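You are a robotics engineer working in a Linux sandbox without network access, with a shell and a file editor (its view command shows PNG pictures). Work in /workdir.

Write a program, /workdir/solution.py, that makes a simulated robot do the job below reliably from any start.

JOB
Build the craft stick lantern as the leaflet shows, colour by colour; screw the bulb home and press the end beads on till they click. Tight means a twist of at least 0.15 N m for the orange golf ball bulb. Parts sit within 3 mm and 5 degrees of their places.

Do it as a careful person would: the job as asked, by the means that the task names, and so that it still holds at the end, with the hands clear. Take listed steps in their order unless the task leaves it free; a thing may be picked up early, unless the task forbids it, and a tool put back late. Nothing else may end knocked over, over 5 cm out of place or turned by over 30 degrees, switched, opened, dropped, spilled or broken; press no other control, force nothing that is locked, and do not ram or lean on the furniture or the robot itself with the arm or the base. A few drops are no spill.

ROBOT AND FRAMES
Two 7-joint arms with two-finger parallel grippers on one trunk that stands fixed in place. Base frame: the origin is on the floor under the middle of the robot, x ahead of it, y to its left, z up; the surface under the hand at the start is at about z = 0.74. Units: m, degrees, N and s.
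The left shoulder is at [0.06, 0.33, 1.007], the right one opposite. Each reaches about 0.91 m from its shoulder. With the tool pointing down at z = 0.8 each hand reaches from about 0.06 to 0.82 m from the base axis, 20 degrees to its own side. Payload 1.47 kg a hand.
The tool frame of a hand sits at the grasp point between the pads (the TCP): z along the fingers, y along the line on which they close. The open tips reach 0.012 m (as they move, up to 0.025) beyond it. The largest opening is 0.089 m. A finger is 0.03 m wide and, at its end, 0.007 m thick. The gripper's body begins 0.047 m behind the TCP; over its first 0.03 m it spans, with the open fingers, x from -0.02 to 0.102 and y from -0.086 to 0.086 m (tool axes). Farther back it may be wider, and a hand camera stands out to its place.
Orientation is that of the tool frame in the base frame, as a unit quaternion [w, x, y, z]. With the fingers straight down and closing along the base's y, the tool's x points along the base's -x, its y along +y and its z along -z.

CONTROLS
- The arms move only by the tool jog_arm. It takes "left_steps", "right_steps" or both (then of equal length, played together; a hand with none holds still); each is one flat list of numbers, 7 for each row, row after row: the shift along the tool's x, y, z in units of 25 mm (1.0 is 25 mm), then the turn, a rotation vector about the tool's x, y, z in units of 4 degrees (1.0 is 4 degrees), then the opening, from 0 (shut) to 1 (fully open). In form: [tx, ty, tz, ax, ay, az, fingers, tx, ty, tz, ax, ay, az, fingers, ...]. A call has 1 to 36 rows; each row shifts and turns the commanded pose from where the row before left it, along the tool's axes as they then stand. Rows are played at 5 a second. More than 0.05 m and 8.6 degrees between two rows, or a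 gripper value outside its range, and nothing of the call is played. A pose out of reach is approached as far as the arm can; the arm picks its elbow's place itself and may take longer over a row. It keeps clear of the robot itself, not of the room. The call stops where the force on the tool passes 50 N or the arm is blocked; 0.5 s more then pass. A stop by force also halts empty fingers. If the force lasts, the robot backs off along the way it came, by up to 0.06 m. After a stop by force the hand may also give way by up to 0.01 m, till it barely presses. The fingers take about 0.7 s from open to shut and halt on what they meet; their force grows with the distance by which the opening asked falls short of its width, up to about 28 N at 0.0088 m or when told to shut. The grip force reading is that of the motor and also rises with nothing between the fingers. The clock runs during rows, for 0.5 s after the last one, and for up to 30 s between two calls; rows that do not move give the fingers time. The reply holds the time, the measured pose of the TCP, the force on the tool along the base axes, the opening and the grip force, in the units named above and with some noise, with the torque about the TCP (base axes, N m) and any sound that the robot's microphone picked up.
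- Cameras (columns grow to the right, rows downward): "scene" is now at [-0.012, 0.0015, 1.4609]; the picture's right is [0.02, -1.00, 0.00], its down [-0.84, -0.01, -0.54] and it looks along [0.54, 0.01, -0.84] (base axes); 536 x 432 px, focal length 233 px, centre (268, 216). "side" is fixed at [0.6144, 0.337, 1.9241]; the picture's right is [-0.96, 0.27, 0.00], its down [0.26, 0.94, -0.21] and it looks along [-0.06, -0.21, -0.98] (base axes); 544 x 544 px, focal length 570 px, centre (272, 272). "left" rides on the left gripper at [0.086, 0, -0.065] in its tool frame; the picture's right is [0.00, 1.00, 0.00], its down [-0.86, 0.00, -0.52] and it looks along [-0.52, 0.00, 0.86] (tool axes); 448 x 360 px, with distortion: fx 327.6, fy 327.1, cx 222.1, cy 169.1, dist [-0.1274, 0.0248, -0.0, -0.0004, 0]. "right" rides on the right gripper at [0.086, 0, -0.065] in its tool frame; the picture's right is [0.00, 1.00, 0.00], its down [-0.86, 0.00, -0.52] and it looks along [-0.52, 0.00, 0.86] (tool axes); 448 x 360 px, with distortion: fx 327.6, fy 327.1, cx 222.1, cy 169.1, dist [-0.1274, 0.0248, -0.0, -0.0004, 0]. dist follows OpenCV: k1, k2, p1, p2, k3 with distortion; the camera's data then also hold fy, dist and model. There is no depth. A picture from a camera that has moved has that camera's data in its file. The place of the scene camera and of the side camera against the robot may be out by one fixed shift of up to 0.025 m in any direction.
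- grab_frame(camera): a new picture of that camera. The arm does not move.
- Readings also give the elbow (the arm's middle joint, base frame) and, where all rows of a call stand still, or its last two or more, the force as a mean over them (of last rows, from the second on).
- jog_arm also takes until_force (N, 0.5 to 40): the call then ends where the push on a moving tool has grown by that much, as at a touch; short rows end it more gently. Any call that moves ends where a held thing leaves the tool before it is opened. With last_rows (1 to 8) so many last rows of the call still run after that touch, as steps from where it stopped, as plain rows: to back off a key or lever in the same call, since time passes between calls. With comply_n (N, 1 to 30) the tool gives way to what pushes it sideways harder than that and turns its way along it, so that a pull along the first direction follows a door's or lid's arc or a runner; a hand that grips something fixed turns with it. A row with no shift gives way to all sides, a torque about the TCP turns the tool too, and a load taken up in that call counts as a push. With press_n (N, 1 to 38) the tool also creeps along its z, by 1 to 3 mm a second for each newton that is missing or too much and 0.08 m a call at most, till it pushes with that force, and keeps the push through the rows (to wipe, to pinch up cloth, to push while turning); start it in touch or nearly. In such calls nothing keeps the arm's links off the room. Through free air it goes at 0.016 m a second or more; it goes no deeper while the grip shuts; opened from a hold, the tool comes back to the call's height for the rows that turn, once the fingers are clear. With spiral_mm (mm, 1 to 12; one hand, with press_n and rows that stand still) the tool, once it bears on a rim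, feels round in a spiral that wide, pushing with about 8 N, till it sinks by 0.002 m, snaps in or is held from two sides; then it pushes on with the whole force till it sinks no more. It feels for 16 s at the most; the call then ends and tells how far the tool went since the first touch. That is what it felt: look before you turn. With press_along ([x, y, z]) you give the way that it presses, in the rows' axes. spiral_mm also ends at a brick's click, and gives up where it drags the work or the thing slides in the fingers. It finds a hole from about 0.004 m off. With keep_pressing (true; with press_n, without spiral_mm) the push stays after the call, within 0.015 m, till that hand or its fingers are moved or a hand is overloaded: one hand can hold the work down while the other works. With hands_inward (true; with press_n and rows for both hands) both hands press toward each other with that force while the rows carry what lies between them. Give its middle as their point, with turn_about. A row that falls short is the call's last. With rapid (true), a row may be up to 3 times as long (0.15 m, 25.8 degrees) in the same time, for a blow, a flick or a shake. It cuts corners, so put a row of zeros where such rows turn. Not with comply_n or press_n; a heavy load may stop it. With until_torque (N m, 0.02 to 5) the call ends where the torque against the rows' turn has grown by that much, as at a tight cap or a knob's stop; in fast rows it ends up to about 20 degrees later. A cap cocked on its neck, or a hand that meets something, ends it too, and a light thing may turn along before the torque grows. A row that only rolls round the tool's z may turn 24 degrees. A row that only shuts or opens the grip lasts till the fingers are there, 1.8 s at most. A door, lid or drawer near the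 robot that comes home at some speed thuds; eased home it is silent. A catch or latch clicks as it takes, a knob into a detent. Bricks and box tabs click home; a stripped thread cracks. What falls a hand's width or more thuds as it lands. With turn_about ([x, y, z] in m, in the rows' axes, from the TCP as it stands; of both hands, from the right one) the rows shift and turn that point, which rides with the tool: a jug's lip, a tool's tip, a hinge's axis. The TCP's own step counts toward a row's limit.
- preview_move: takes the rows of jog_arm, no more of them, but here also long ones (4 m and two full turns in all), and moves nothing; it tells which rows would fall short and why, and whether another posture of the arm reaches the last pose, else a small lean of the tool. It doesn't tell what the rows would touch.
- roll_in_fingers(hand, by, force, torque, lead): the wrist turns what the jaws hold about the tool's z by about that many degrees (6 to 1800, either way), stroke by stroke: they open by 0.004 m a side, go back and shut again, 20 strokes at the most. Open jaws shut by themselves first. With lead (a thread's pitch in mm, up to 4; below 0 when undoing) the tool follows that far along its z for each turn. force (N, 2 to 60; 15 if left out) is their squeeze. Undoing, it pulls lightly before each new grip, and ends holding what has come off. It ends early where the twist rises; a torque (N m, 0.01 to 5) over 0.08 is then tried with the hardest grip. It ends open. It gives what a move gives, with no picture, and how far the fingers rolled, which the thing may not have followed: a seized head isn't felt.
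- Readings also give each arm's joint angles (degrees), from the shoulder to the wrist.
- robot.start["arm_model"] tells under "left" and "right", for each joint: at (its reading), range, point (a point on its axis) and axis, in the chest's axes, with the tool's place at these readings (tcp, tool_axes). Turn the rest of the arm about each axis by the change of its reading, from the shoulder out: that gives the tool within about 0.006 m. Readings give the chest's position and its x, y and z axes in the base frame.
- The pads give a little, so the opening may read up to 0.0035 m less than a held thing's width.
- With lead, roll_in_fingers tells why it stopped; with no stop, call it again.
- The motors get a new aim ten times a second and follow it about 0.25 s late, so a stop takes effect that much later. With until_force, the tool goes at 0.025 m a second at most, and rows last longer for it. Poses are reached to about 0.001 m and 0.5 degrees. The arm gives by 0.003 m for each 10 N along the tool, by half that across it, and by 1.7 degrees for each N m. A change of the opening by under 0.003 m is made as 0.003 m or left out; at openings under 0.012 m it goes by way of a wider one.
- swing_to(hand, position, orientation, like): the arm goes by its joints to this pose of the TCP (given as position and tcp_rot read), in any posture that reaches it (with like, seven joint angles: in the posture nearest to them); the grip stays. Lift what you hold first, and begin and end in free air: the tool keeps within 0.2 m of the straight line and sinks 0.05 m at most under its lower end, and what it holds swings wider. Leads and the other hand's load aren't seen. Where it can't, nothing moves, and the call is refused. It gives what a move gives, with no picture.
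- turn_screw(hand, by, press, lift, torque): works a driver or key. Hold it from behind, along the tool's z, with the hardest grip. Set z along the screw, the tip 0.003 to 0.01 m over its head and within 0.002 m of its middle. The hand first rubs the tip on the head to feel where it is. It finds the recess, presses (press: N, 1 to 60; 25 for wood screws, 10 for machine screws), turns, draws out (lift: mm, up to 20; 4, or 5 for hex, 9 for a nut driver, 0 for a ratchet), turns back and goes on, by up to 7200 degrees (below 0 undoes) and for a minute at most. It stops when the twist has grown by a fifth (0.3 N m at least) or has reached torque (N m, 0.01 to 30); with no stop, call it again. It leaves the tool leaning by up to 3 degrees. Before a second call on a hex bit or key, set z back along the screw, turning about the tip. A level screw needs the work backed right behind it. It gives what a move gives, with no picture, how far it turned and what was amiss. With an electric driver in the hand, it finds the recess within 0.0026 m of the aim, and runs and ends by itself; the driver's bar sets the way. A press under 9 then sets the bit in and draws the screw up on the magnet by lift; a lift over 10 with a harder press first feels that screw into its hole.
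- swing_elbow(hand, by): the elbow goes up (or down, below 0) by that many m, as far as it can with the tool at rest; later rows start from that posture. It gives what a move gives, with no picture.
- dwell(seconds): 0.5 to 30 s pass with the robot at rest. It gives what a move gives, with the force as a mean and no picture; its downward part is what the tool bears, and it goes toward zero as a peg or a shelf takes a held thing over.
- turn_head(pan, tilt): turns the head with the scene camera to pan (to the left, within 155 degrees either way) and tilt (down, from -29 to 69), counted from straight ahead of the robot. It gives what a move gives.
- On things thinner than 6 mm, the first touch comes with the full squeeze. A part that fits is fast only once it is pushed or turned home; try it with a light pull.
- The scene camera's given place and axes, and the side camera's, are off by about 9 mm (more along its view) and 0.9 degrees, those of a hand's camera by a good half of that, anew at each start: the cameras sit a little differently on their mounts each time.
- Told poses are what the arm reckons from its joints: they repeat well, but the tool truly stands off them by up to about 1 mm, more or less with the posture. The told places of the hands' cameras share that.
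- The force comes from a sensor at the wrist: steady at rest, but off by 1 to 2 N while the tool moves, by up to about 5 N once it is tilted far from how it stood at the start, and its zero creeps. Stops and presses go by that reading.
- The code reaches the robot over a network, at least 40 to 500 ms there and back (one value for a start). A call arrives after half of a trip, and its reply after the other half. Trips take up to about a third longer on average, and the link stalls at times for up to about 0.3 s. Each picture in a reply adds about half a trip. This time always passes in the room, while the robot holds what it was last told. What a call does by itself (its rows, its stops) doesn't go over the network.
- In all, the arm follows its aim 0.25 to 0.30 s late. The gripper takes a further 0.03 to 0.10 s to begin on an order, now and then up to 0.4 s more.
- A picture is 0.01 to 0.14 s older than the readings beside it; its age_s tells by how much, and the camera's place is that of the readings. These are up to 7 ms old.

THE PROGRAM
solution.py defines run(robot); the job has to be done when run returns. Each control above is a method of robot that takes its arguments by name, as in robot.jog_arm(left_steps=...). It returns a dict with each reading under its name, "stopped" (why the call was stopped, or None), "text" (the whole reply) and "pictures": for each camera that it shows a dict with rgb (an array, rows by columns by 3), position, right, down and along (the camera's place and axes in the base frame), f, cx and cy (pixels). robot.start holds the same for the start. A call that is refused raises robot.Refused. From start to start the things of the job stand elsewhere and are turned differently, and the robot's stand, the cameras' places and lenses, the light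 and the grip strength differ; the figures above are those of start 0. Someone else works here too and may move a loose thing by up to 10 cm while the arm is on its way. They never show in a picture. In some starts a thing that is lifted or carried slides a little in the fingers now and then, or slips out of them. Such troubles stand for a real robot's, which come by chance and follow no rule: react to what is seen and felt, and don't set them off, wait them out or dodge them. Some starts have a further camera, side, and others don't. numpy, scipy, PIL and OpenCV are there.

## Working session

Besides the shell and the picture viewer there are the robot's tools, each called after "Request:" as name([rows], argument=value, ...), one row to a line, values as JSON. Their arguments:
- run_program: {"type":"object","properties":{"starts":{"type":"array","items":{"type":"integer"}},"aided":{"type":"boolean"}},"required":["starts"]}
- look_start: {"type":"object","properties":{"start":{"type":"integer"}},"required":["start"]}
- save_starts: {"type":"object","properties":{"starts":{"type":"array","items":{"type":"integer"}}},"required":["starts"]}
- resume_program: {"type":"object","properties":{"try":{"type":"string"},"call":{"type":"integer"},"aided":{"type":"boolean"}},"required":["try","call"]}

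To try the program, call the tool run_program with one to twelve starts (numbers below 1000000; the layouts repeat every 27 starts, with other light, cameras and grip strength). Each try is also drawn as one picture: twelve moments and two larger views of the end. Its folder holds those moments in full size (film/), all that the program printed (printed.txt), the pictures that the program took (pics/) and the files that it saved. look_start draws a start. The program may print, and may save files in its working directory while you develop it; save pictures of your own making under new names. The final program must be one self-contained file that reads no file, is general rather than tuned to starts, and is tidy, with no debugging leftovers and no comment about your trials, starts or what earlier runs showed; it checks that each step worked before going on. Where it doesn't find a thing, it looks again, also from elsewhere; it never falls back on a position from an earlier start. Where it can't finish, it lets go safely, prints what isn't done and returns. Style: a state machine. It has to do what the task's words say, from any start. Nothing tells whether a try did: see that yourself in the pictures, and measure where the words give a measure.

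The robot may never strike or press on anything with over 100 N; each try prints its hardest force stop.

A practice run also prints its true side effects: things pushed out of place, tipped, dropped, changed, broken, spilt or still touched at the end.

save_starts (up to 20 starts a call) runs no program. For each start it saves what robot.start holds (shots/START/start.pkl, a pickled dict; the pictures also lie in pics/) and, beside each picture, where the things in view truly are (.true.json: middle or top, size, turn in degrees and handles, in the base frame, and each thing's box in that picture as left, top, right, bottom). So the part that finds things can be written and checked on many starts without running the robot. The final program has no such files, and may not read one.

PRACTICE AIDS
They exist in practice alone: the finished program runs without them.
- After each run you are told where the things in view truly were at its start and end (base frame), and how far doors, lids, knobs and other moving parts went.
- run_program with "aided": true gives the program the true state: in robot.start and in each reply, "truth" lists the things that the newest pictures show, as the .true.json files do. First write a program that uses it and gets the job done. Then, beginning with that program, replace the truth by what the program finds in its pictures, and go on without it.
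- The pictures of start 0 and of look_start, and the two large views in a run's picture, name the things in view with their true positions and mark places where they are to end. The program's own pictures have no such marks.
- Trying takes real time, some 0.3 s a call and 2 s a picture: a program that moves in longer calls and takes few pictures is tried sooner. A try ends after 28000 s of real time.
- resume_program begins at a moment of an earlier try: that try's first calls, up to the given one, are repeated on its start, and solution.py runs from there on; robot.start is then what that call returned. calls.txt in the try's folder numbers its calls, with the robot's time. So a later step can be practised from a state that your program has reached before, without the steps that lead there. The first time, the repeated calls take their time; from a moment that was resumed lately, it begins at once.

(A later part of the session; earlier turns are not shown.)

```bash
cd /workdir; ls; cat dev/build.sh; wc -l src/*.py; head -c 600 solution.py; grep -n "RESUME\|STOP_AFTER" solution.py | head
```

```text
bak
dev
pics
runs
shots
solution.py
src
start0
#!/bin/bash
# usage: build.sh [python assignments]
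cd /workdir
{ cat src/*.py; echo; echo "RESUME=None; STOP_AFTER=0; TORTURE=None; NEAR=False; VERBOSE=1"; echo "$1"; cat dev/harness.py; } > solution.py
python -c "import ast;ast.parse(open('solution.py').read())" && python -m pyflakes solution.py 2>/dev/null | grep -v redefinition | head
    82 src/a_geom.py
   219 src/b_arm.py
   133 src/c_models.py
   230 src/d_vision.py
   147 src/e_find.py
   279 src/f_kinds.py
   230 src/g_world.py
   321 src/h_plan.py
   109 src/i_crew.py
   620 src/j_job.py
  2370 total
import re
from collections import namedtuple
from copy import copy
from functools import lru_cache
from itertools import product

import cv2
import numpy as np
from scipy import ndimage
from scipy.optimize import least_squares
from scipy.spatial import cKDTree
from scipy.spatial.transform import Rotation

# ---------------------------------------------------------------- poses (4 x 4 matrices, m and degrees)

UP = np.array([0.0, 0.0, 1.0])


def pose(p=(0, 0, 0), R=None):
    T = np.eye(4)
    T[:3, 3] = p
    if R is not None:
        T[:3, :3] = R
    return T


def shift(x=0.0, y=0.0, z=0.02372:RESUME=None; STOP_AFTER=0; TORTURE=None; NEAR=False; VERBOSE=1
2373:RESUME=('/workdir/runs/030_start3012/snaps.pkl',473,'choose'); STOP_AFTER=11
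2473:    if RESUME:
2474:        old = pickle.load(open(RESUME[0], 'rb')); spy.start = dict(old['start']); spy.n = RESUME[1]
2488:            if name == 'done' and STOP_AFTER and len(job.world.built) >= STOP_AFTER: return None
2507:    if RESUME:
2508:        n, name, d = [s for s in old['snaps'] if s[0] == RESUME[1] and s[1] == RESUME[2]][0]
```

```bash
cd /workdir; cat src/j_job.py
```

```text
# ---------------------------------------------------------------- the job

LAYERS = ("green", "yellow", "red", "green", "yellow", "red")
BULB_SET_IN, BULB_HOME = 0.0625, 0.056    # the height of its tip over the base's foot
THREAD_LEAD = 3.6
TIGHT = 0.15
HARDEST_PUSH = 43
SIDEWAYS_GIVE = 0.0003    # m for each newton
CRAMPED = 60           # a route that costs more is not worth a try
TRIES = 24             # for each part


def leaflet_steps():
    """(kind, places in the base's axes), in the leaflet's order."""
    steps = [(BULB, [shift(z=BULB_SET_IN)])]
    for k, colour in enumerate(LAYERS):
        across = turn("z", 0 if k % 2 else 90)
        steps.append((SLATS[colour], [across @ shift(0, y, PLATE_TOP + k * LAYER) for y in (-PITCH, PITCH)]))
    top = PLATE_TOP + len(LAYERS) * LAYER
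    return steps + [(FRAME, [shift(z=top)]), (BEAD, [shift(x, y, top + 0.017) for x, y in CORNERS])]


def view_pose(target, distance, yaw, pitch):
    """The pose of a hand whose camera looks at the target from that distance."""
    T = hand_down((0, 0, 0), yaw, pitch)
    return pose(np.array(target) - apply(T @ MOUNT, (0, 0, distance))) @ T


class Job:
    """A state machine: each state is a method that does its work and returns the next state."""

    def __init__(self, robot):
        self.world = World()
        self.crew = Crew(robot, self.world)
        self.steps = leaflet_steps()
        self.shots = []           # the pictures that the present state relies on
        self.routes = self.part = self.arm = self.choice = None
        self.place = None         # where a part is being mounted, in the base's axes
        self.in_the_way = False   # whether the part is only to be laid aside
        self.tries = 0
        self.failed = []          # grasps that came to nothing

    def run(self):
        state = self.survey
        while state:
            self.crew.whim = 2 * min(self.tries, 5)
            try:
                state = state()
            except Trouble as trouble:
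                print(f"{state.__name__}: {trouble}")
                self.tries += 1
                state = None if state == self.stop else self.recover
            if self.tries > TRIES and state:
                state = self.stop

    @property
    def kind(self):
        return self.steps[0][0]

    # ------------------------------------------------------------ getting to know the table

    def survey(self):
        """Finds the base, the leaflet and the parts, and how each hand's camera sits."""
        world, crew = self.world, self.crew
        for arm in sorted(crew.arms, key=lambda arm: arm.side * arm.aim[1, 3]):
            crew.park(arm)
        overview = self.sight_base()
        x, y = world.base[:2, 3]
        shots = self.survey_side(crew.right)
        overview.remount(crew.right.mount_error)
        for back, apart_by in ((0.5, 0.03), (0.56, 0.04), (0.46, 0.02)):
            targets = [(0.9, y - 0.28 + side * apart_by, world.table + 0.11) for side in (1, -1)]
            pair = [crew.look_from(crew.right, view_pose(target, back, 0, 70)) for target in targets]
            world.leaflet = find_leaflet(pair, world.table)
            if world.leaflet:
                break
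        centre = np.array([x, y, world.table + 0.1])
        close = [crew.look_at(centre, 0.27)]
        close.append(crew.look_at(centre, 0.27, close))
        rough = world.find_base(close[0])
        fit = rough and Fit(close, base_model(), rough.pose, (0.004, 0.004, 0.01, 0.1, 0.1, 2))
        if not fit or fit.share("post") < 0.5:
            raise Trouble("the base does not show from close by")
        world.base, world.table = fit.pose, fit.pose[2, 3]
        shots += [overview, crew.look_from(crew.right, view_pose((0.79, y + 0.03, world.table), 0.42, 25, 42))]
        for shot in shots + close + self.survey_side(crew.left):
            world.observe(shot)
        world.surveyed = True
        self.orient_lantern()
        return self.choose

    def sight_base(self):
        for x, y in ((0.53, 0), (0.53, -0.2), (0.53, 0.2), (0.7, 0), (0.4, 0)):
            shot = self.crew.look_from(self.crew.right, view_pose((x, y, self.world.table), 0.47, 25, 28))
            guesses = plate_spots(shot, self.world.table)
            fits = [Fit([shot], base_model(), T, (0.01, 0.01, 0.01, 1, 1, 4), (10, 7, 5, 3, 2)) for T in guesses]
            for fit in fits:
                if fit.support > 0.5 and fit.seen > 150:
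                    self.world.base = fit.pose
                    return shot
        raise Trouble("the base is nowhere to be seen")

    def survey_side(self, arm):
        """Pictures of the slats on one side from several directions; they also calibrate that hand's camera."""
        table = self.world.table
        target = self.world.base[:3, 3] + (0.08, 0.3 * arm.side, 0.01)
        views = [(0, -0.12, 0.42, 0, 31), (-0.02, 0, 0.46, 0, 31), (0, 0.12, 0.42, 0, 31), (0.06, 0, 0.34, 0, 45),
                 (0, 0, 0.3, 90, 0), (0, 0, 0.3, -90, 0), (0, 0, 0.32, -45, 15), (0, 0, 0.32, 45, 15),
                 (-0.05, 0, 0.3, 0, 5)]
        shots = []
        for ahead, outward, distance, yaw, pitch in views:
            tool = view_pose(target + (ahead, outward * arm.side, 0), distance, yaw, pitch)
            if np.isfinite(arm.kin.solve([tool])[1][0]):
                shots.append(self.crew.look_from(arm, tool))
                if len(shots) >= 6 and self.calibrate(arm, shots) and self.calibrate(arm, shots):
                    return shots
        raise Trouble(f"too few slats show to calibrate the {arm.name} camera")

    def calibrate(self, arm, shots):
        """Improves what is known of the camera's mount; False if the pictures don't tell enough."""
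        error = solve_mount([(shot, fit.pose) for shot, kind in product(shots, SLATS.values())
                             for fit in kind.find(shot, self.world.table) if fit.share("hole") > 0.6])
        if error is None:
            return False
        arm.mount_error = error
        for shot in shots:
            shot.remount(error)
        return True

    def orient_lantern(self):
        """The base looks the same from four sides: take the one from which the frame goes on best."""
        def cost(base):
            routes = Routes(self.world, self.crew.arms, *self.steps[-2], base)
            frames = [part for part in self.world.parts if part.kind is FRAME]
            return routes.pick(frames[0]).cost if frames else 0

        self.world.base = min((self.world.base, self.world.base @ turn("z", 90)), key=cost)

    # ------------------------------------------------------------ fetching a part

    def plan(self):
        self.routes = self.routes or Routes(self.world, self.crew.arms, *self.steps[0])
        self.routes.terrain = Terrain(self.world)
        return self.routes

    def choose(self):
        """Takes on the handiest part for the present step."""
        if not self.steps:
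            return self.stop
        self.in_the_way = False
        parts = [part for part in self.world.parts if part.kind is self.kind]
        if not parts:
            return self.search
        routes = self.plan()
        self.part = min(parts, key=lambda part: routes.pick(part, self.failed).cost) if parts[1:] else parts[0]
        return self.inspect

    def search(self):
        """Looks over the table, from where the part was last known outward, and then again from elsewhere."""
        world = self.world
        spots = [np.array([x, world.base[1, 3] + y, world.table])
                 for x in (0.36, 0.58, 0.8) for y in (-0.5, -0.25, 0, 0.25, 0.45)]
        last = np.append(self.part.middle[:2], world.table) if self.part else world.base[:3, 3]
        spots = [last] + sorted(spots, key=lambda spot: norm(spot - last))
        seen = [[] for _ in spots]
        for n, (distance, (spot, earlier)) in enumerate(product((0.36, 0.3, 0.3), zip(spots, seen))):
            try:
                earlier.append(self.crew.look_at(spot, distance, earlier))
            except OutOfReach:
                continue
            world.observe(earlier[-1])
            loose = sum(part.kind is self.kind for part in world.parts)
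            if loose and (n > 2 or world.accounts_for(self.kind)):
                return self.choose
        print(f"No {self.kind.name} is to be found.")
        return self.stop

    def inspect(self):
        """Close looks from several sides tell just how the part lies."""
        world, part, self.shots = self.world, self.part, []
        while len(self.shots) < (3 if part.kind.round or part.pose[2, 2] < 0.9 else 2):
            try:
                shot = self.crew.look_at(part.middle, 0.19 + 0.4 * part.kind.size, self.shots)
            except OutOfReach:
                world.forget(part)
                self.tries += 3
                raise
            world.observe(shot)
            if part not in world.parts:
                return self.make_out
            self.shots.append(shot.without(world.lantern_in_place()))
        fit = part.identify(self.shots, world.table)
        if not part.kind.believes(fit) or not part.kind.round and abs(fit.pose[2, 2]) < 0.9:
            return self.make_out
        part.pose = fit.pose
        for other in world.next_to(part):
            fit = other.kind.fit(self.shots, other.pose)
            other.pose = fit.pose if other.kind.believes(fit) else other.pose
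        return self.clear_away if self.in_the_way else self.pick

    def make_out(self):
        """Looks from four sides at where a part was lost or lies oddly; it may have fallen on the lantern."""
        world, lost, self.shots = self.world, self.part, []
        self.tries += 1
        world.parts = [part for part in world.parts if norm(part.middle - lost.middle) > 0.015]
        near = world.near_lantern(lost, 0.03)
        spot = np.append(lost.middle[:2], world.table + (0.09 if near else 0.02))
        for _ in range(4):
            self.shots.append(self.crew.look_at(spot, 0.32, self.shots))
        stray = world.find_stray(self.shots, lost)
        self.part = stray or lost
        if stray and not world.near_lantern(stray, 0):
            world.parts.append(stray)
        for shot in self.shots:
            world.observe(shot.without(self.part.pieces(), 9))
        if stray in world.parts:
            return self.clear_away if self.in_the_way else self.pick
        for place in self.steps[0][1] if near else ():
            seat = world.fit_mounted(self.shots, self.kind, place)
            if seat is not None and (stray is None or apart(world.base @ seat, stray.pose)[0] < 0.006):
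                self.place = place
                return self.check
        if stray and self.any_grasp(stray).cost < CRAMPED:
            return self.clear_away
        return self.choose if world.accounts_for(self.kind) else self.search

    def confirm(self, arm):
        """Makes sure that the part lies where it did; the new picture then adds to its pose."""
        part, kind = self.part, self.part.kind
        shot = self.crew.look(arm).without(self.world.loose_pieces(but=part))
        fit = kind.fit([shot], part.pose)
        moved = apply(fit.pose, kind.anchor) - part.middle
        sideways = norm(np.cross(moved, unit(part.middle - shot.eye)))
        if max(fit.share(kind.colour, 1), fit.support) < 0.4 or fit.share("hole", 1) < 0.3 or sideways > 0.004:
            raise Trouble(f"the {kind.name} is not where it was")
        self.shots.append(shot)
        part.pose = kind.fit(self.shots, part.pose).pose

    def pick(self):
        """Takes the part so that it can go on its way to its place."""
        choice = self.plan().pick(self.part, self.failed)
        if choice.cost + 15 * len(self.failed) > CRAMPED:
            return self.make_room
        self.take(choice)
        self.crew.look_in_hand(self.arm)
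        return self.route

    def make_room(self):
        """The part lies in a tight spot: it, or one next to it, has to go elsewhere."""
        self.tries += 1
        self.in_the_way = True
        if self.any_grasp(self.part).cost + 8 * len(self.failed) < CRAMPED:
            return self.clear_away
        for part in self.world.next_to(self.part):
            if self.any_grasp(part).cost < CRAMPED:
                self.part = part
                return self.inspect
        return self.drag

    def any_grasp(self, part):
        return Routes(self.world, self.crew.arms, part.kind, []).pick(part, self.failed)

    def clear_away(self):
        """Takes the part anyhow, to lay it aside."""
        choice = self.any_grasp(self.part)
        if choice.cost > CRAMPED:
            return self.drag
        self.take(choice)
        self.crew.come_clear(self.arm)
        self.failed = []
        return self.lay_aside

    def drag(self):
        """Shut fingers bear on a slat and draw it out from between its neighbours."""
        crew, world = self.crew, self.world
        self.tries += 1
        slats = [part for part in [self.part, *world.next_to(self.part)]
                 if isinstance(part.kind, Slat) and part.pose[2, 2] > 0.95]
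        arm, (first, last) = dragging_poses(Terrain(world), crew.arms, slats)
        self.arm = arm
        arm.grip(0)
        crew.travel(arm, lifted(first, 0.03))
        if not arm.move(lifted(first, -0.005), step=0.004, until_force=3):
            arm.move(last @ inv(first) @ arm.aim, step=0.004, press_n=5, press_along=arm.downward)
        crew.rise(arm)
        self.failed = []
        return self.choose

    def take(self, choice):
        crew, part, kind = self.crew, self.part, self.part.kind
        arm, planned, meant = choice.arm, part.middle, choice.tool @ inv(choice.grasp.tool)
        spare = choice.grasp.spare - (apply(meant, kind.anchor) - planned)[2]
        self.arm, arm.grasp = arm, choice.grasp
        crew.travel(arm, lifted(choice.tool, HOVER))
        arm.grip(choice.opening)
        self.confirm(arm)
        tool = pose(part.middle - planned) @ choice.tool
        self.failed.append(choice.tool)
        arm.go(lifted(tool, HOVER - 0.012))
        if not arm.move(tool, step=0.005, until_force=4):
            if apart(arm.aim, tool)[0] > spare + 0.0005:
                raise Trouble(f"the fingers meet something beside the {kind.name}")
            arm.go(lifted(arm.aim, 0.0015))
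        self.confirm(arm)
        crew.close_on(arm, Part(kind, min(kind.twins(part.pose, 3), key=lambda T: apart(T, meant)[1])))
        self.failed.pop()
        self.world.forget(part)
        crew.rise(arm)

    def route(self):
        """Decides what the hand does with the part that it holds."""
        arm, routes = self.arm, self.plan()
        grasp = arm.grasp._replace(tool=inv(arm.held.pose))
        self.choice = routes.onward(arm, grasp, routes.mount(arm, grasp))
        return getattr(self, self.choice.state) if np.isfinite(self.choice.cost) else self.lay_aside

    def set_down(self):
        """Puts the part down in a way from which it can be taken better."""
        crew, arm, choice = self.crew, self.arm, self.choice
        crew.travel(arm, lifted(choice.tool, HOVER - 0.01))
        arm.move(choice.tool, step=0.004, until_force=3)
        self.part = Part(arm.held.kind, choice.goal)
        self.world.parts.append(self.part)
        crew.let_go(arm, choice.opening)
        crew.rise(arm)
        self.tries += 1
        return self.inspect

    def lay_aside(self):
        """Puts down what a hand holds, however it hangs there."""
        crew, arm, world = self.crew, self.arm, self.world
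        terrain, kind = Terrain(world), arm.held.kind
        spots = terrain.benches(min(kind.size / 2 + 0.03, 0.09), world.base[:3, 3], [arm.kin.shoulder] * 2)
        spots = spots or [np.append(self.part.middle[:2], world.table)]
        fingers, hull = hand_points(round(arm.grasp.width, 3))[0], apply(arm.held.pose, kind.hull)
        tools, cost = [], []
        for spot, yaw, pitch in product(spots, range(0, 360, 30), range(-10, 41, 10)):
            T = hand_down((0, 0, 0), yaw, pitch)
            middle, lowest = apply(T, arm.held.middle), apply(T, fingers)[:, 2].min()
            tools.append(pose(spot - (*middle[:2], lowest - 0.002)) @ T)
            cost.append(100 * (middle[2] - apply(T, hull)[:, 2].min()))
        tools, cost, rise = np.array(tools), np.array(cost), 0.03 + kind.size / 2
        cost += crowding(terrain, tools, arm.grasp.width + 0.02)[0]
        cost = strain(terrain, arm, cost, tools, lifted(tools, rise))
        tool = cheapest([cost], [arm], tools)[1]
        crew.travel(arm, lifted(tool, rise))
        arm.move(tool, step=0.005, until_force=3)
        self.part = arm.held.moved(arm.tool)
        crew.let_go(arm, arm.grasp.width + 0.02)
        crew.rise(arm)
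        self.tries += 1
        return self.search

    def hand_over(self):
        """The other hand takes the slat from its top, to stand it on its feet."""
        crew, giver, choice = self.crew, self.arm, self.choice
        taker, kind = choice.arm, giver.held.kind
        in_part = inv(choice.goal) @ choice.tool
        crew.travel(giver, choice.goal @ inv(giver.held.pose))
        crew.look_in_hand(giver)
        slat, shots = giver.tool @ giver.held.pose, []
        taker.grip(choice.opening)
        crew.travel(taker, slat @ in_part @ shift(z=-DRAW_BACK), alone=False)
        for back in (0.06, 0.03):
            taker.go(slat @ in_part @ shift(z=-back), step=0.015)
            shots.append(crew.look(taker))
            fit = Fit(shots, kind.model, slat, kind.slack, (14, 9, 5, 3, 2))
            if fit.share(kind.colour) < 0.45:
                raise Trouble(f"the {taker.name} hand does not see the {kind.name}")
            slat = fit.pose
        taker.go(slat @ in_part, step=0.004, until_force=4)
        taker.grasp = choice.grasp._replace(exact=False)
        crew.close_on(taker, Part(kind, slat))
        self.arm = taker
        crew.let_go(giver, giver.grasp.width + 0.014)
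        giver.go(giver.aim @ shift(z=-DRAW_BACK), step=0.015)
        crew.park(giver)
        crew.look_in_hand(taker)
        return self.route

    # ------------------------------------------------------------ building

    def mount(self):
        """Brings the held part over its place, measures both, and feels it down."""
        crew, world, arm, goal = self.crew, self.world, self.arm, self.choice.goal
        kind = arm.held.kind
        entry = kind.mouth - goal[2, 3]

        def tool(height):
            return lifted(world.base @ goal @ inv(arm.held.pose), height)

        lowest = max(0, (self.choice.tool - tool(0))[2, 3])
        middle = pose(world.base[:3, :3] @ (goal[:3, 3] * (-1, -1, 0))) @ tool(entry + 0.025)
        middle = lifted(middle, max(0, Terrain(world).sunk(apply(middle, crew.cloud(arm)), 0.025) + 0.02))
        shots = []
        for stop in [middle] * bool(np.isfinite(arm.kin.solve([middle])[1][0])) + [None]:
            crew.travel(arm, tool(entry + 0.014) if stop is None else stop)
            shots.append(crew.look_in_hand(arm))
            fit = world.fit_base(shots)
            if fit is None:
                return self.find_lantern
            world.base = fit.pose
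        self.place = goal
        arm.go(tool(entry + 0.005), step=0.005, rest=1)
        self.feel_down(arm, entry - lowest)
        crew.let_go(arm, self.choice.opening)
        crew.rise(arm, max(HOVER, entry - lowest + 0.03))
        return self.check

    def feel_down(self, arm, deepest):
        """Lowers the held part to a depth beyond the mouth of its place; if it catches there, feels round for it."""
        kind = arm.held.kind
        started = min(kind.engage, 0.012)

        def lower(depth, step):
            distance = depth - self.depth()
            return distance < 0.001 or arm.move(lifted(arm.aim, -distance), step=step, until_force=kind.push)

        lower(started + 0.002, 0.002)
        self.crew.look_in_hand(arm)
        if self.depth() < started - 0.002:
            arm.move(rest=3, press_n=5, spiral_mm=3, press_along=arm.downward)
            self.crew.look_in_hand(arm)
        if self.depth() > started - 0.002:
            lower(deepest, 0.005)
        if not min(kind.engage - 0.003, 0.01) < self.depth() < self.depth(self.place) + 0.005:
            raise Trouble(f"the {kind.name} did not go on")

    def depth(self, T=None):
        """How far the held part (or one at T in the base's axes) is beyond the mouth of its place, at the least."""
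        T = inv(self.world.base) @ self.arm.tool @ self.arm.held.pose if T is None else T
        return self.kind.mouth - apply(T, self.kind.joints)[:, 2].max()

    def find_lantern(self):
        """The lantern is not where it was: looks for it from high up."""
        world, shots = self.world, []
        self.tries += 1
        for _ in range(4):
            shots.append(self.crew.look_at(world.base[:3, 3] + 0.08 * UP, 0.4, shots))
            fit = world.find_base(shots[-1])
            if fit:
                world.base, self.routes = fit.pose, None
                world.observe(shots[-1])
                return self.route if self.arm.held else self.check
        raise Trouble("the lantern is nowhere to be seen")

    def check(self):
        """Looks whether the part sits in its place."""
        world, kind, shots = self.world, self.kind, [self.crew.look(self.arm)]
        for _ in range(3):
            fit = world.fit_base([shot.without(Part(kind, world.base @ self.place).pieces()) for shot in shots])
            if fit:
                world.base = fit.pose
                seat = world.fit_mounted(shots, kind, self.place)
                if seat is not None and (len(shots) > 1 or seat[2, 3] - self.place[2, 3] < 0.002):
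                    break
            shots.append(self.crew.look_at(apply(world.base, self.place[:3, 3]), 0.26, shots))
        else:
            if fit is None:
                return self.find_lantern
            self.part, self.place = Part(kind, world.base @ self.place), None
            raise Trouble(f"the {kind.name} is not in its place")
        self.part = Part(kind, world.base @ seat)
        if kind is BULB:
            return self.screw
        if kind is BEAD:
            return self.press_bead
        return self.done if seat[2, 3] - self.place[2, 3] < 0.0025 and seat[2, 2] > 0.999 else self.push_down

    def push_down(self):
        """A slat or the frame hangs on its posts: shut fingers push on it, nearer to its higher end."""
        top = self.kind.hull[:, 2].max() + 0.001
        aside = np.clip(self.part.pose[2, 0], -0.03, 0.03)
        spots = apply(self.world.base @ self.place, np.linspace((aside, 0, top), (0, 0, top), 4))
        arm, tool = press_pose(Terrain(self.world), self.crew.arms, spots, 0)
        self.arm = arm
        arm.grip(0)
        self.crew.travel(arm, lifted(tool, self.depth(self.place) + 0.02))
        arm.move(tool, step=0.004, until_force=10)
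        self.crew.rise(arm, self.depth(self.place) + 0.03)
        arm.grip(0.07)
        self.tries += 2
        return self.check

    def screw(self):
        """Turns the bulb in until it is tight, and tries the twist once more."""
        crew, world = self.crew, self.world
        height = (self.part.middle - world.base[:3, 3])[2]
        arm, tool = screwing_pose(Terrain(world), crew.arms, apply(world.base, (0, 0, height)))
        self.arm = arm
        arm.grip(0.062)
        crew.travel(arm, lifted(tool, HOVER))
        fit = world.fit_base([crew.look(arm).without(self.part.pieces())])
        if fit is None:
            return self.find_lantern
        tool, world.base = pose(fit.pose[:3, 3] - world.base[:3, 3]) @ tool, fit.pose
        arm.go(lifted(tool, HOVER - 0.01))
        arm.go(tool, step=0.005, until_force=4)
        for _ in range(3):
            reply = arm.call("roll_in_fingers", hand=arm.name, by=1080, lead=THREAD_LEAD, torque=TIGHT + 0.05)
            arm.aim, arm.opening = arm.tool, arm.gap
            if "rose" in reply["text"] or arm.gap < 0.03:
                break
        twist = self.try_twist(arm)
        arm.grip(0.062)
        crew.rise(arm)
        self.place = shift(z=BULB_HOME)
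        if twist < TIGHT + 0.02:
            raise Trouble(f"the bulb takes a twist of only {twist:.2f} N m")
        return self.done

    def try_twist(self, arm):
        """The twist that the bulb takes when it is turned on by a few degrees."""
        arm.grip(0)
        arm.move(rest=2)
        before, twist = arm.read("wrist_torque")[2], 0
        for _ in range(6):
            arm.move(arm.aim @ turn("z", 1.5), rest=1)
            twist = abs(arm.read("wrist_torque")[2] - before)
            if twist > TIGHT + 0.04:
                break
        return twist

    def press_bead(self):
        """Presses on the bead with shut fingers, harder and harder until it clicks, and keeps the push straight."""
        crew, world = self.crew, self.world
        if self.arm.clicked:
            return self.done
        centres = apply(world.base @ self.place, [(0, 0, 0.0095)])
        arm, tool = press_pose(Terrain(world), crew.arms, centres, 0.0095)
        self.arm = arm
        arm.grip(0)
        crew.travel(arm, lifted(tool, 0.025))
        arm.clicked = False
        arm.move(rest=2)
        idle = arm.read("contact_force")
        arm.move(lifted(tool, -0.004), step=0.003, until_force=3)
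        for _ in range(24):
            force = arm.read("contact_force") - idle
            if arm.clicked or force[2] > HARDEST_PUSH:
                break
            arm.nudge((*(SIDEWAYS_GIVE * force[:2]), -0.002))
        arm.go(lifted(tool, 0.03), step=0.012)
        if not arm.clicked:
            self.tries += 3
            raise Trouble("the bead did not click")
        return self.done

    def done(self):
        kind, places = self.steps[0]
        self.world.built.append(Part(kind, self.place))
        places.pop(int(np.argmin([norm(T[:3, 3] - self.place[:3, 3]) for T in places])))
        if not places:
            self.steps.pop(0)
        self.routes = self.place = self.part = None
        self.tries, self.failed = 0, []
        for arm in self.crew.arms:
            arm.barred, arm.clicked = [], False
        return self.choose

    # ------------------------------------------------------------ when things go wrong, and the end

    def recover(self):
        """Draws the hands back, finds out what they still hold, and goes on from there."""
        crew, arm = self.crew, self.arm
        if not self.world.surveyed:
            self.tries += 3
            return self.survey
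        out = [hand for hand in crew.arms if not hand.parked]
        for hand in out:
            hand.settle()
        if len(out) == 2:
            idle = crew.other(arm)
            idle.move(idle.aim @ shift(z=-0.05), step=0.015)
            crew.park(idle)
        if arm is None or arm.parked:
            return self.take_stock
        if arm.held and crew.has_lost(arm):
            self.part = arm.held.moved(arm.tool)
            crew.let_go(arm, arm.grasp.width + 0.008)
        if arm.held:
            arm.barred.append(arm.aim)
        crew.come_clear(arm)
        if arm.held:
            was_going_on, self.place = self.place is not None, None
            try:
                crew.look_in_hand(arm)
            except Trouble:
                return self.lay_aside
            return self.lay_aside if was_going_on else self.route
        return self.take_stock

    def take_stock(self):
        """With empty hands: finds out whether a part is missing, and where to look for it first."""
        world, arm, part = self.world, self.arm, self.part
        if self.place is not None:
            return self.check
        if part and part not in world.parts and world.near_lantern(part, 0.07):
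            return self.make_out
        if arm and not arm.parked:
            arm.grip(0.07)
            world.observe(self.crew.look(arm))
        return self.choose if world.accounts_for(self.kind) else self.search

    def stop(self):
        """Empties the hands, takes them out of the way and tells what is left undone."""
        for kind, places in self.steps:
            print(f"Not done: {len(places)} x {kind.name}.")
        if self.arm and self.arm.held:
            self.lay_aside()
        for arm in self.crew.arms:
            self.crew.park(arm)
        if not self.steps:
            print("The lantern is built.")


def run(robot):
    Job(robot).run()
```

Request:
resume_program(try="030_start3012", call=473)

```text
start 3012: the program ran to its end; ended at 1142 s after 189 calls; force stops 0; side effects: none; picture: runs/031_start3012/film.png
truly, at the start (base frame, m): lantern base middle [0.553, -0.048, 0.813], turned -41.0 degrees; green slat middle [0.626, 0.252, 0.756], turned -88.0 degrees; green slat middle [0.559, -0.359, 0.756], turned -94.0 degrees; yellow slat middle [0.513, 0.258, 0.752], turned -102.0 degrees; yellow slat middle [0.756, 0.257, 0.756], turned -88.0 degrees; red slat middle [0.642, -0.34, 0.756], turned -90.0 degrees; red slat middle [0.67, 0.254, 0.756], turned -88.0 degrees; green slat middle [0.396, -0.31, 0.748], turned 54.0 degrees; green slat middle [0.583, 0.251, 0.756], turned -88.0 degrees; yellow slat middle [0.745, 0.122, 0.752], turned 3.0 degrees; yellow slat middle [0.685, -0.34, 0.756], turned -90.0 degrees; red slat middle [0.713, 0.255, 0.756], turned -88.0 degrees; red slat middle [0.599, -0.34, 0.756], turned -90.0 degrees; handle frame middle [0.801, -0.021, 0.769], turned -133.0 degrees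; orange golf ball bulb middle [0.63, -0.45, 0.785], turned 90.0 degrees; blue end bead middle [0.76, -0.251, 0.749], turned -75.0 degrees
truly, at the end (base frame, m): lantern base middle [0.552, -0.048, 0.813], turned -46.0 degrees; green slat middle [0.51, -0.006, 0.776], turned -135.0 degrees; green slat middle [0.595, -0.007, 0.821], turned -46.0 degrees; yellow slat middle [0.518, 0.237, 0.754], turned -130.0 degrees; yellow slat middle [0.595, -0.006, 0.791], turned -46.0 degrees; red slat middle [0.642, -0.34, 0.756], turned -90.0 degrees; red slat middle [0.594, -0.091, 0.806], turned -135.0 degrees; green slat middle [0.594, -0.091, 0.776], turned -136.0 degrees; green slat middle [0.509, -0.09, 0.821], turned 134.0 degrees; yellow slat middle [0.51, -0.09, 0.791], turned -46.0 degrees; yellow slat middle [0.511, -0.006, 0.836], turned 44.0 degrees; red slat middle [0.51, -0.005, 0.806], turned -136.0 degrees; red slat middle [0.598, -0.34, 0.756], turned -90.0 degrees; handle frame middle [0.801, -0.021, 0.769], turned -133.0 degrees; orange golf ball bulb middle [0.552, -0.048, 0.833], turned -157.0 degrees; blue end bead middle [0.76, -0.251, 0.749], turned -75.0 degrees
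[498] search yellow slat
[514] make_out yellow slat
drag: nothing can be taken or drawn out of the way
[537] make_out yellow slat
drag: nothing can be taken or drawn out of the way
[560] make_out yellow slat
drag: nothing can be taken or drawn out of the way
[584] make_out yellow slat
drag: nothing can be taken or drawn out of the way
[611] make_out yellow slat
drag: nothing can be taken or drawn out of the way
[637] make_out yellow slat
drag: nothing can be taken or drawn out of the way
[661] make_out yellow slat
Not done: 1 x yellow slat.
Not done: 2 x red slat.
Not done: 1 x handle frame.
Not done: 4 x bead.
calls 662 time 1142.1 built 10
```

```bash
cd /workdir; cat dev/tr.sh; head -120 runs/031_start3012/trace.txt | cut -c1-220
```

```text
#!/bin/bash
# tr.sh run fromcall tocall
awk -v a=$2 -v b=$3 '/^[0-9]+ /{n=$1} n>=a && n<=b' /workdir/runs/$1/trace.txt | grep -v 'grab_' | sed -E 's/ J\[[^]]*\]//; s/jog_a //' | cut -c1-${4:-210}
== choose yellow slat call 473 t 0 tries 0
== search yellow slat call 473 t 0 tries 0
474 jog_a right=1 t=817.6 r p[0.5051, -0.0116, 0.9446] z[ 0.12  0.12 -0.99] F[0.4, -0.4, 0.1] T[0.05, 0.03, 0.01] g 0.0695 J[  4  11  33 112  -6  49  -5]
475 swing  t=819.6 r p[0.5176, -0.0693, 1.0004] z[ 0.45  0.25 -0.86] F[0.5, -0.4, 0.6] T[0.03, 0.07, 0.04] g 0.0695 J[ 29  -8   1 133   0  24   0]
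476 jog_a right=1 t=820.6 r p[0.5178, -0.0693, 1.0001] z[ 0.45  0.25 -0.86] F[0.6, -0.4, 0.5] T[0.02, 0.08, 0.05] g 0.0695 J[ 29  -8   1 133   0  24   0]
477 grab_ camer=right
478 jog_a right=2 t=823.0 r p[0.5456, -0.0692, 1.0003] z[ 0.45  0.25 -0.86] F[0.5, -0.5, 0.5] T[0.04, 0.08, 0.06] g 0.0695 J[ 29  -4   0 128   2  24  -3]
479 jog_a right=1 t=823.9 r p[0.5452, -0.0691, 1.0002] z[ 0.45  0.25 -0.86] F[0.5, -0.6, 0.4] T[0.06, 0.07, 0.06] g 0.0695 J[ 29  -4   0 128   2  24  -3]
480 grab_ camer=right
481 swing  t=826.5 r p[0.3398, 0.0078, 0.9969] z[ 0.26  0.13 -0.96] F[0.5, -0.7, 0.3] T[0.09, 0.04, 0.03] g 0.0695 J[ 52 -18   1 135 -10  48  -4]
482 jog_a right=1 t=827.4 r p[0.3402, 0.0074, 0.9968] z[ 0.26  0.13 -0.96] F[0.5, -0.6, 0.3] T[0.07, 0.05, 0.02] g 0.0695 J[ 52 -18   1 135 -10  48  -4]
483 grab_ camer=right
484 swing  t=831.1 r p[0.7011, -0.0374, 0.9837] z[ 0.52  0.3  -0.8 ] F[0.5, -0.7, 0.4] T[0.06, 0.07, 0.08] g 0.0695 J[ 21  24   3  99   5  21 -44]
485 jog_a right=1 t=832.8 r p[0.7023, -0.0377, 0.984] z[ 0.53  0.29 -0.8 ] F[0.5, -0.5, 0.5] T[0.04, 0.07, 0.07] g 0.0695 J[ 21  24   3  98   5  21 -44]
486 grab_ camer=right
487 swing  t=835.8 r p[0.5911, -0.2412, 0.9963] z[ 0.28 -0.01 -0.96] F[0.4, -0.6, 0.2] T[0.07, 0.04, 0.03] g 0.0695 J[ 12   1  -1 116  -4  47 -21]
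488 jog_a right=1 t=836.7 r p[0.5915, -0.2405, 0.9965] z[ 0.28 -0.   -0.96] F[0.4, -0.5, 0.3] T[0.07, 0.05, 0.02] g 0.0695 J[ 12   1  -1 116  -4  47 -21]
489 grab_ camer=right
490 swing  t=840.7 r p[0.5599, 0.1662, 1.0007] z[ 0.26  0.45 -0.86] F[0.3, -0.4, 0.4] T[0.01, 0.03, 0.03] g 0.0695 J[ 40  25   4  89  12  36 -25]
491 jog_a right=1 t=842.4 r p[0.5601, 0.1672, 1.001] z[ 0.26  0.45 -0.86] F[0.5, -0.4, 0.5] T[0.02, 0.05, 0.04] g 0.0695 J[ 40  26   4  89  12  36 -24]
492 grab_ camer=right
493 swing  t=846.0 r p[0.4194, -0.2885, 0.9965] z[-0.02  0.29 -0.96] F[0.4, -0.5, -0.1] T[0.06, 0.05, 0.02] g 0.0695 J[  0 -21  -3 134  17  70 -68]
494 jog_a right=1 t=846.9 r p[0.4197, -0.2883, 0.9963] z[-0.03  0.3  -0.95] F[0.4, -0.4, 0.0] T[0.05, 0.04, 0.02] g 0.0695 J[  0 -20  -3 133  17  70 -68]
495 grab_ camer=right
496 swing  t=850.0 r p[0.3795, 0.1676, 1.0005] z[-0.26  0.45 -0.86] F[0.5, -0.2, -0.1] T[0.04, 0.06, 0.02] g 0.0695 J[ 42  15   6  99  33  60 -87]
497 jog_a right=1 t=851.0 r p[0.3799, 0.1666, 1.0002] z[-0.26  0.45 -0.86] F[0.3, -0.2, -0.2] T[0.03, 0.02, 0.02] g 0.0695 J[ 42  15   6  99  33  60 -87]
498 grab_ camer=right
== choose yellow slat call 498 t 851.0 tries 0
== inspect yellow slat call 498 t 851.0 tries 0
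499 swing  t=854.2 r p[0.5252, 0.1949, 0.9037] z[-0.01  0.52 -0.85] F[0.8, 0.0, 0.2] T[-0.01, 0.09, 0.07] g 0.0695 J[ 36  36  10  87  27  39 -66]
500 jog_a right=1 t=855.1 r p[0.5247, 0.1947, 0.903] z[-0.    0.52 -0.85] F[0.4, -0.3, 0.1] T[0.04, 0.03, 0.04] g 0.0695 J[ 36  35  10  87  27  39 -66]
501 grab_ camer=right
  part [514.4 243.7 753.5] ypr [49.6 -0.8 89.8] axis [ 0.76 -0.65  0.  ]
== make_out yellow slat call 501 t 855.1 tries 0
502 jog_a right=4 t=857.7 r p[0.5255, 0.1945, 0.9808] z[-0.    0.52 -0.85] F[0.4, -0.3, 0.0] T[0.05, 0.03, 0.02] g 0.0695 J[ 36  31   9  82  24  48 -61]
503 jog_a right=1 t=858.6 r p[0.5256, 0.1945, 0.9806] z[-0.    0.52 -0.85] F[0.3, -0.3, 0.0] T[0.05, 0.02, 0.02] g 0.0695 J[ 36  31   9  82  24  48 -61]
504 grab_ camer=right
505 swing  t=861.2 r p[0.4101, 0.2147, 0.9509] z[ 0.21  0.26 -0.94] F[0.4, -0.6, 0.3] T[0.06, 0.05, 0.04] g 0.0695 J[ 60  22  -2  97  -2  41 -96]
506 jog_a right=1 t=862.1 r p[0.4104, 0.2149, 0.9509] z[ 0.21  0.26 -0.94] F[0.5, -0.5, 0.3] T[0.06, 0.06, 0.05] g 0.0695 J[ 60  22  -2  97  -2  42 -96]
507 grab_ camer=right
508 swing  t=865.5 r p[0.6251, 0.1313, 0.9315] z[-0.18  0.7  -0.69] F[0.2, -0.3, 0.1] T[0.03, -0.01, 0.01] g 0.0695 J[ 20  49  12  63  41  63 -32]
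509 jog_a right=1 t=866.4 r p[0.6248, 0.1309, 0.9315] z[-0.18  0.7  -0.69] F[0.2, -0.2, 0.0] T[0.02, 0.0, 0.01] g 0.0695 J[ 20  49  12  64  41  63 -32]
510 grab_ camer=right
511 swing  t=869.9 r p[0.4397, -0.3501, 1.3001] z[ 0.42 -0.   -0.91] F[0.7, -0.9, 0.7] T[0.12, 0.14, 0.06] g 0.0695 J[ -1 -26  -2  95   0  87  -3]
512 swing  t=871.8 l p[0.568, 0.3401, 0.953] z[ 0.08 -0.26 -0.96] F[-0.5, -0.3, -0.2] T[0.01, -0.08, 0.04] g 0.0704 J[ -6   6  -2 114  19  59  24]
513 jog_a left_=1 t=872.7 l p[0.5679, 0.3401, 0.9527] z[ 0.09 -0.26 -0.96] F[-0.1, -0.4, -0.4] T[0.01, -0.03, 0.02] g 0.0704 J[ -6   6  -2 114  19  58  24]
514 grab_ camer=left
  stray [ 234.6 -174.7   10.5] ypr [-84.2  -3.8  61.4]
== pick yellow slat call 514 t 872.7 tries 1
  pickplan [0.522 0.233 0.758] inf None None False
== make_room yellow slat call 514 t 872.7 tries 1
  pickplan [0.522 0.233 0.758] inf None None False
== drag yellow slat call 514 t 872.7 tries 2
!! drag nothing can be taken or drawn out of the way
== recover yellow slat call 514 t 872.7 tries 4
515 jog_a left_=1 t=880.4 l p[0.568, 0.3401, 0.9527] z[ 0.09 -0.26 -0.96] F[-0.2, -0.5, -0.6] T[0.02, -0.03, 0.02] g 0.0704 J[ -6   6  -2 114  19  58  24]
== take_stock yellow slat call 515 t 880.4 tries 4
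== choose yellow slat call 515 t 880.4 tries 4
== inspect yellow slat call 515 t 880.4 tries 4
516 jog_a left_=4 t=882.5 l p[0.5422, 0.2999, 0.8951] z[ 0.09 -0.26 -0.96] F[-0.2, -0.2, -0.3] T[0.0, -0.03, 0.02] g 0.0704 J[ -3   5   1 125  21  47  25]
517 jog_a left_=1 t=883.4 l p[0.5424, 0.3001, 0.8955] z[ 0.09 -0.26 -0.96] F[-0.1, -0.3, -0.2] T[0.02, -0.02, 0.02] g 0.0704 J[ -3   5   1 125  21  47  25]
518 grab_ camer=left
519 swing  t=887.4 l p[0.5023, 0.1647, 0.8945] z[ 0.26  0.21 -0.94] F[-0.3, -0.1, -1.0] T[0.02, -0.11, 0.01] g 0.0704 J[ 12   1  14 131 -27  42 -19]
520 jog_a left_=1 t=888.3 l p[0.5023, 0.1645, 0.8945] z[ 0.26  0.21 -0.94] F[-0.2, -0.2, -0.5] T[0.02, -0.07, 0.02] g 0.0704 J[ 12   1  14 131 -27  42 -19]
521 grab_ camer=left
522 swing  t=891.8 l p[0.5355, 0.2318, 0.9152] z[ 0.19  0.   -0.98] F[-0.1, -0.3, -0.7] T[0.02, -0.04, 0.02] g 0.0704 J[  5   0   7 130  -4  40  15]
523 jog_a left_=1 t=892.7 l p[0.5353, 0.2308, 0.9152] z[ 0.19  0.   -0.98] F[-0.2, -0.6, -0.5] T[0.07, -0.06, 0.03] g 0.0704 J[  6   0   7 130  -4  40  15]
524 grab_ camer=left
  part [512.7 240.5 753.1] ypr [49.5 -5.2 59.2] axis [ 0.62 -0.59  0.51]
== make_out yellow slat call 524 t 892.7 tries 4
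525 swing  t=896.6 l p[0.5258, 0.278, 0.9791] z[ 0.28 -0.01 -0.96] F[-0.4, -0.2, -0.8] T[0.01, -0.1, 0.03] g 0.0704 J[  7 -12   0 133  -2  43  42]
526 jog_a left_=1 t=897.5 l p[0.5258, 0.278, 0.9792] z[ 0.28 -0.01 -0.96] F[-0.2, -0.2, -0.6] T[0.01, -0.07, 0.03] g 0.0704 J[  7 -12   0 133  -2  43  42]
527 grab_ camer=left
528 swing  t=900.4 l p[0.6115, 0.1609, 0.952] z[-0.06  0.28 -0.96] F[-0.1, -0.3, -0.1] T[0.03, -0.04, -0.01] g 0.0704 J[ 23  30  -1  79 -13  82  15]
529 jog_a left_=1 t=901.3 l p[0.6114, 0.161, 0.952] z[-0.06  0.27 -0.96] F[-0.4, -0.3, -0.5] T[0.04, -0.08, -0.02] g 0.0704 J[ 23  30  -1  79 -13  81  15]
530 grab_ camer=left
531 swing  t=905.1 l p[0.4616, 0.1384, 0.9541] z[ 0.13  0.1  -0.99] F[-0.2, 0.0, -0.5] T[-0.02, -0.05, 0.01] g 0.0704 J[ 24  -7   5 128 -10  55 -80]
532 jog_a left_=1 t=906.0 l p[0.4622, 0.1384, 0.9544] z[ 0.13  0.1  -0.99] F[-0.2, 0.1, -0.8] T[-0.03, -0.06, 0.0] g 0.0704 J[ 24  -6   5 128 -10  56 -80]
533 grab_ camer=left
534 swing  t=909.1 l p[0.4906, 0.235, 0.9489] z[ 0.12 -0.08 -0.99] F[-0.2, -0.3, -0.5] T[0.01, -0.05, 0.01] g 0.0704 J[ 12 -10  -1 133   4  49 -17]
535 swing  t=911.2 l p[0.5019, 0.3467, 0.9504] z[ 0.26 -0.21 -0.94] F[0.1, -0.2, -0.6] T[-0.01, -0.02, 0.02] g 0.0704 J[ -2 -13  -5 138  19  42  46]
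536 jog_a left_=1 t=912.1 l p[0.502, 0.3464, 0.9506] z[ 0.26 -0.2  -0.94] F[-0.7, -0.6, -0.5] T[0.04, -0.12, 0.05] g 0.0704 J[ -2 -13  -5 138  19  42  46]
537 grab_ camer=left
  stray [ 235.  -174.    10.3] ypr [-84.5  -3.9  61.5]
== pick yellow slat call 537 t 912.1 tries 5
  pickplan [0.521 0.233 0.757] inf None None False
== make_room yellow slat call 537 t 912.1 tries 5
  pickplan [0.521 0.233 0.757] inf None None False
== drag yellow slat call 537 t 912.1 tries 6
!! drag nothing can be taken or drawn out of the way
== recover yellow slat call 537 t 912.1 tries 8
538 jog_a left_=1 t=919.4 l p[0.502, 0.3464, 0.9506] z[ 0.26 -0.2  -0.94] F[-0.6, -0.3, -0.4] T[0.01, -0.11, 0.05] g 0.0704 J[ -2 -13  -5 138  19  42  46]
== take_stock yellow slat call 538 t 919.4 tries 8
== choose yellow slat call 538 t 919.4 tries 8
== inspect yellow slat call 538 t 919.4 tries 8
539 swing  t=922.0 l p[0.5015, 0.2507, 0.91] z[ 0.26  0.13 -0.96] F[-0.2, -0.2, -0.3] T[0.01, -0.05, 0.02] g 0.0704 J[ 10  -8   4 140 -18  36  89]
540 jog_a left_=1 t=922.9 l p[0.5015, 0.2507, 0.91] z[ 0.26  0.13 -0.96] F[-0.2, 0.0, -0.5] T[-0.01, -0.07, 0.01] g 0.0704 J[ 10  -8   4 140 -17  36  89]
541 grab_ camer=left
542 swing  t=927.1 l p[0.5914, 0.2136, 0.8948] z[-0.21  0.26 -0.94] F[-0.5, -0.2, -0.6] T[0.04, -0.07, -0.03] g 0.0704 J[ 18  31  -2  85 -10  80  44]
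543 jog_a left_=1 t=928.1 l p[0.5914, 0.2135, 0.8949] z[-0.21  0.26 -0.94] F[-0.6, -0.5, -0.6] T[0.07, -0.09, -0.04] g 0.0704 J[ 18  31  -2  85 -10  80  44]
544 grab_ camer=left
545 swing  t=931.8 l p[0.5025, 0.1627, 0.8965] z[ 0.26  0.21 -0.94] F[0.0, -0.5, -0.4] T[0.05, -0.02, 0.04] g 0.0704 J[ 25   1   2 131 -26  43 -20]
546 jog_a left_=1 t=932.7 l p[0.5029, 0.1627, 0.8964] z[ 0.26  0.21 -0.94] F[0.1, -0.3, -0.5] T[0.04, -0.03, 0.04] g 0.0704 J[ 25   1   2 131 -26  43 -20]
547 grab_ camer=left
  part [512.1 238.4 753.8] ypr [50.5 -2.7 60.3] axis [ 0.66 -0.57  0.5 ]
== make_out yellow slat call 547 t 932.7 tries 8
548 swing  t=936.9 l p[0.5542, 0.2122, 0.9798] z[ 0.16 -0.11 -0.98] F[-0.2, -0.4, -0.2] T[0.04, -0.04, 0.02] g 0.0704 J[ 17   0  -5 118   5  52 -22]
549 jog_a left_=1 t=938.6 l p[0.5544, 0.2124, 0.9811] z[ 0.16 -0.11 -0.98] F[-0.2, -0.5, -0.2] T[0.04, -0.04, 0.03] g 0.0704 J[ 17   0  -5 118   5  52 -22]
550 grab_ camer=left
551 swing  t=941.4 l p[0.5214, 0.1192, 0.955] z[-0.    0.15 -0.99] F[-0.1, -0.1, -0.3] T[0.0, -0.02, 0.01] g 0.0704 J[ 24  11   4 105  -9  69 -58]
552 jog_a left_=1 t=942.3 l p[0.5214, 0.1194, 0.9547] z[-0.    0.15 -0.99] F[-0.4, -0.2, -0.5] T[0.02, -0.07, 0.0] g 0.0704 J[ 24  11   4 105  -9  69 -58]
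553 grab_ camer=left
554 swing  t=945.8 l p[0.5646, 0.3364, 0.9524] z[ 0.08 -0.26 -0.96] F[-0.1, -0.2, -0.2] T[0.01, -0.02, 0.02] g 0.0704 J[ -5   5  -2 115  19  59  25]
555 jog_a left_=1 t=946.7 l p[0.5647, 0.3363, 0.9525] z[ 0.08 -0.26 -0.96] F[0.1, -0.5, -0.4] T[0.04, 0.0, 0.02] g 0.0704 J[ -5   5  -2 115  19  59  24]
556 grab_ camer=left
557 swing  t=949.6 l p[0.4986, 0.2709, 0.9539] z[ 0.04  0.09 -1.  ] F[0.3, 0.0, -0.6] T[-0.01, 0.04, 0.01] g 0.0704 J[  4  -5   6 126  -6  58  80]
558 swing  t=951.6 l p[0.4545, 0.2283, 0.9735] z[ 0.28  0.36 -0.89] F[0.0, -0.3, -0.7] T[0.05, -0.04, 0.03] g 0.0704 J[ 23 -16   4 137 -31  58 136]
559 jog_a left_=1 t=952.5 l p[0.4535, 0.2286, 0.9736] z[ 0.28  0.36 -0.89] F[0.1, -0.6, -0.8] T[0.09, -0.05, 0.04] g 0.0704 J[ 23 -16   4 137 -30  58 136]
560 grab_ camer=left
  stray [ 235.1 -174.1   10.6] ypr [-84.5  -3.9  61.3]
```

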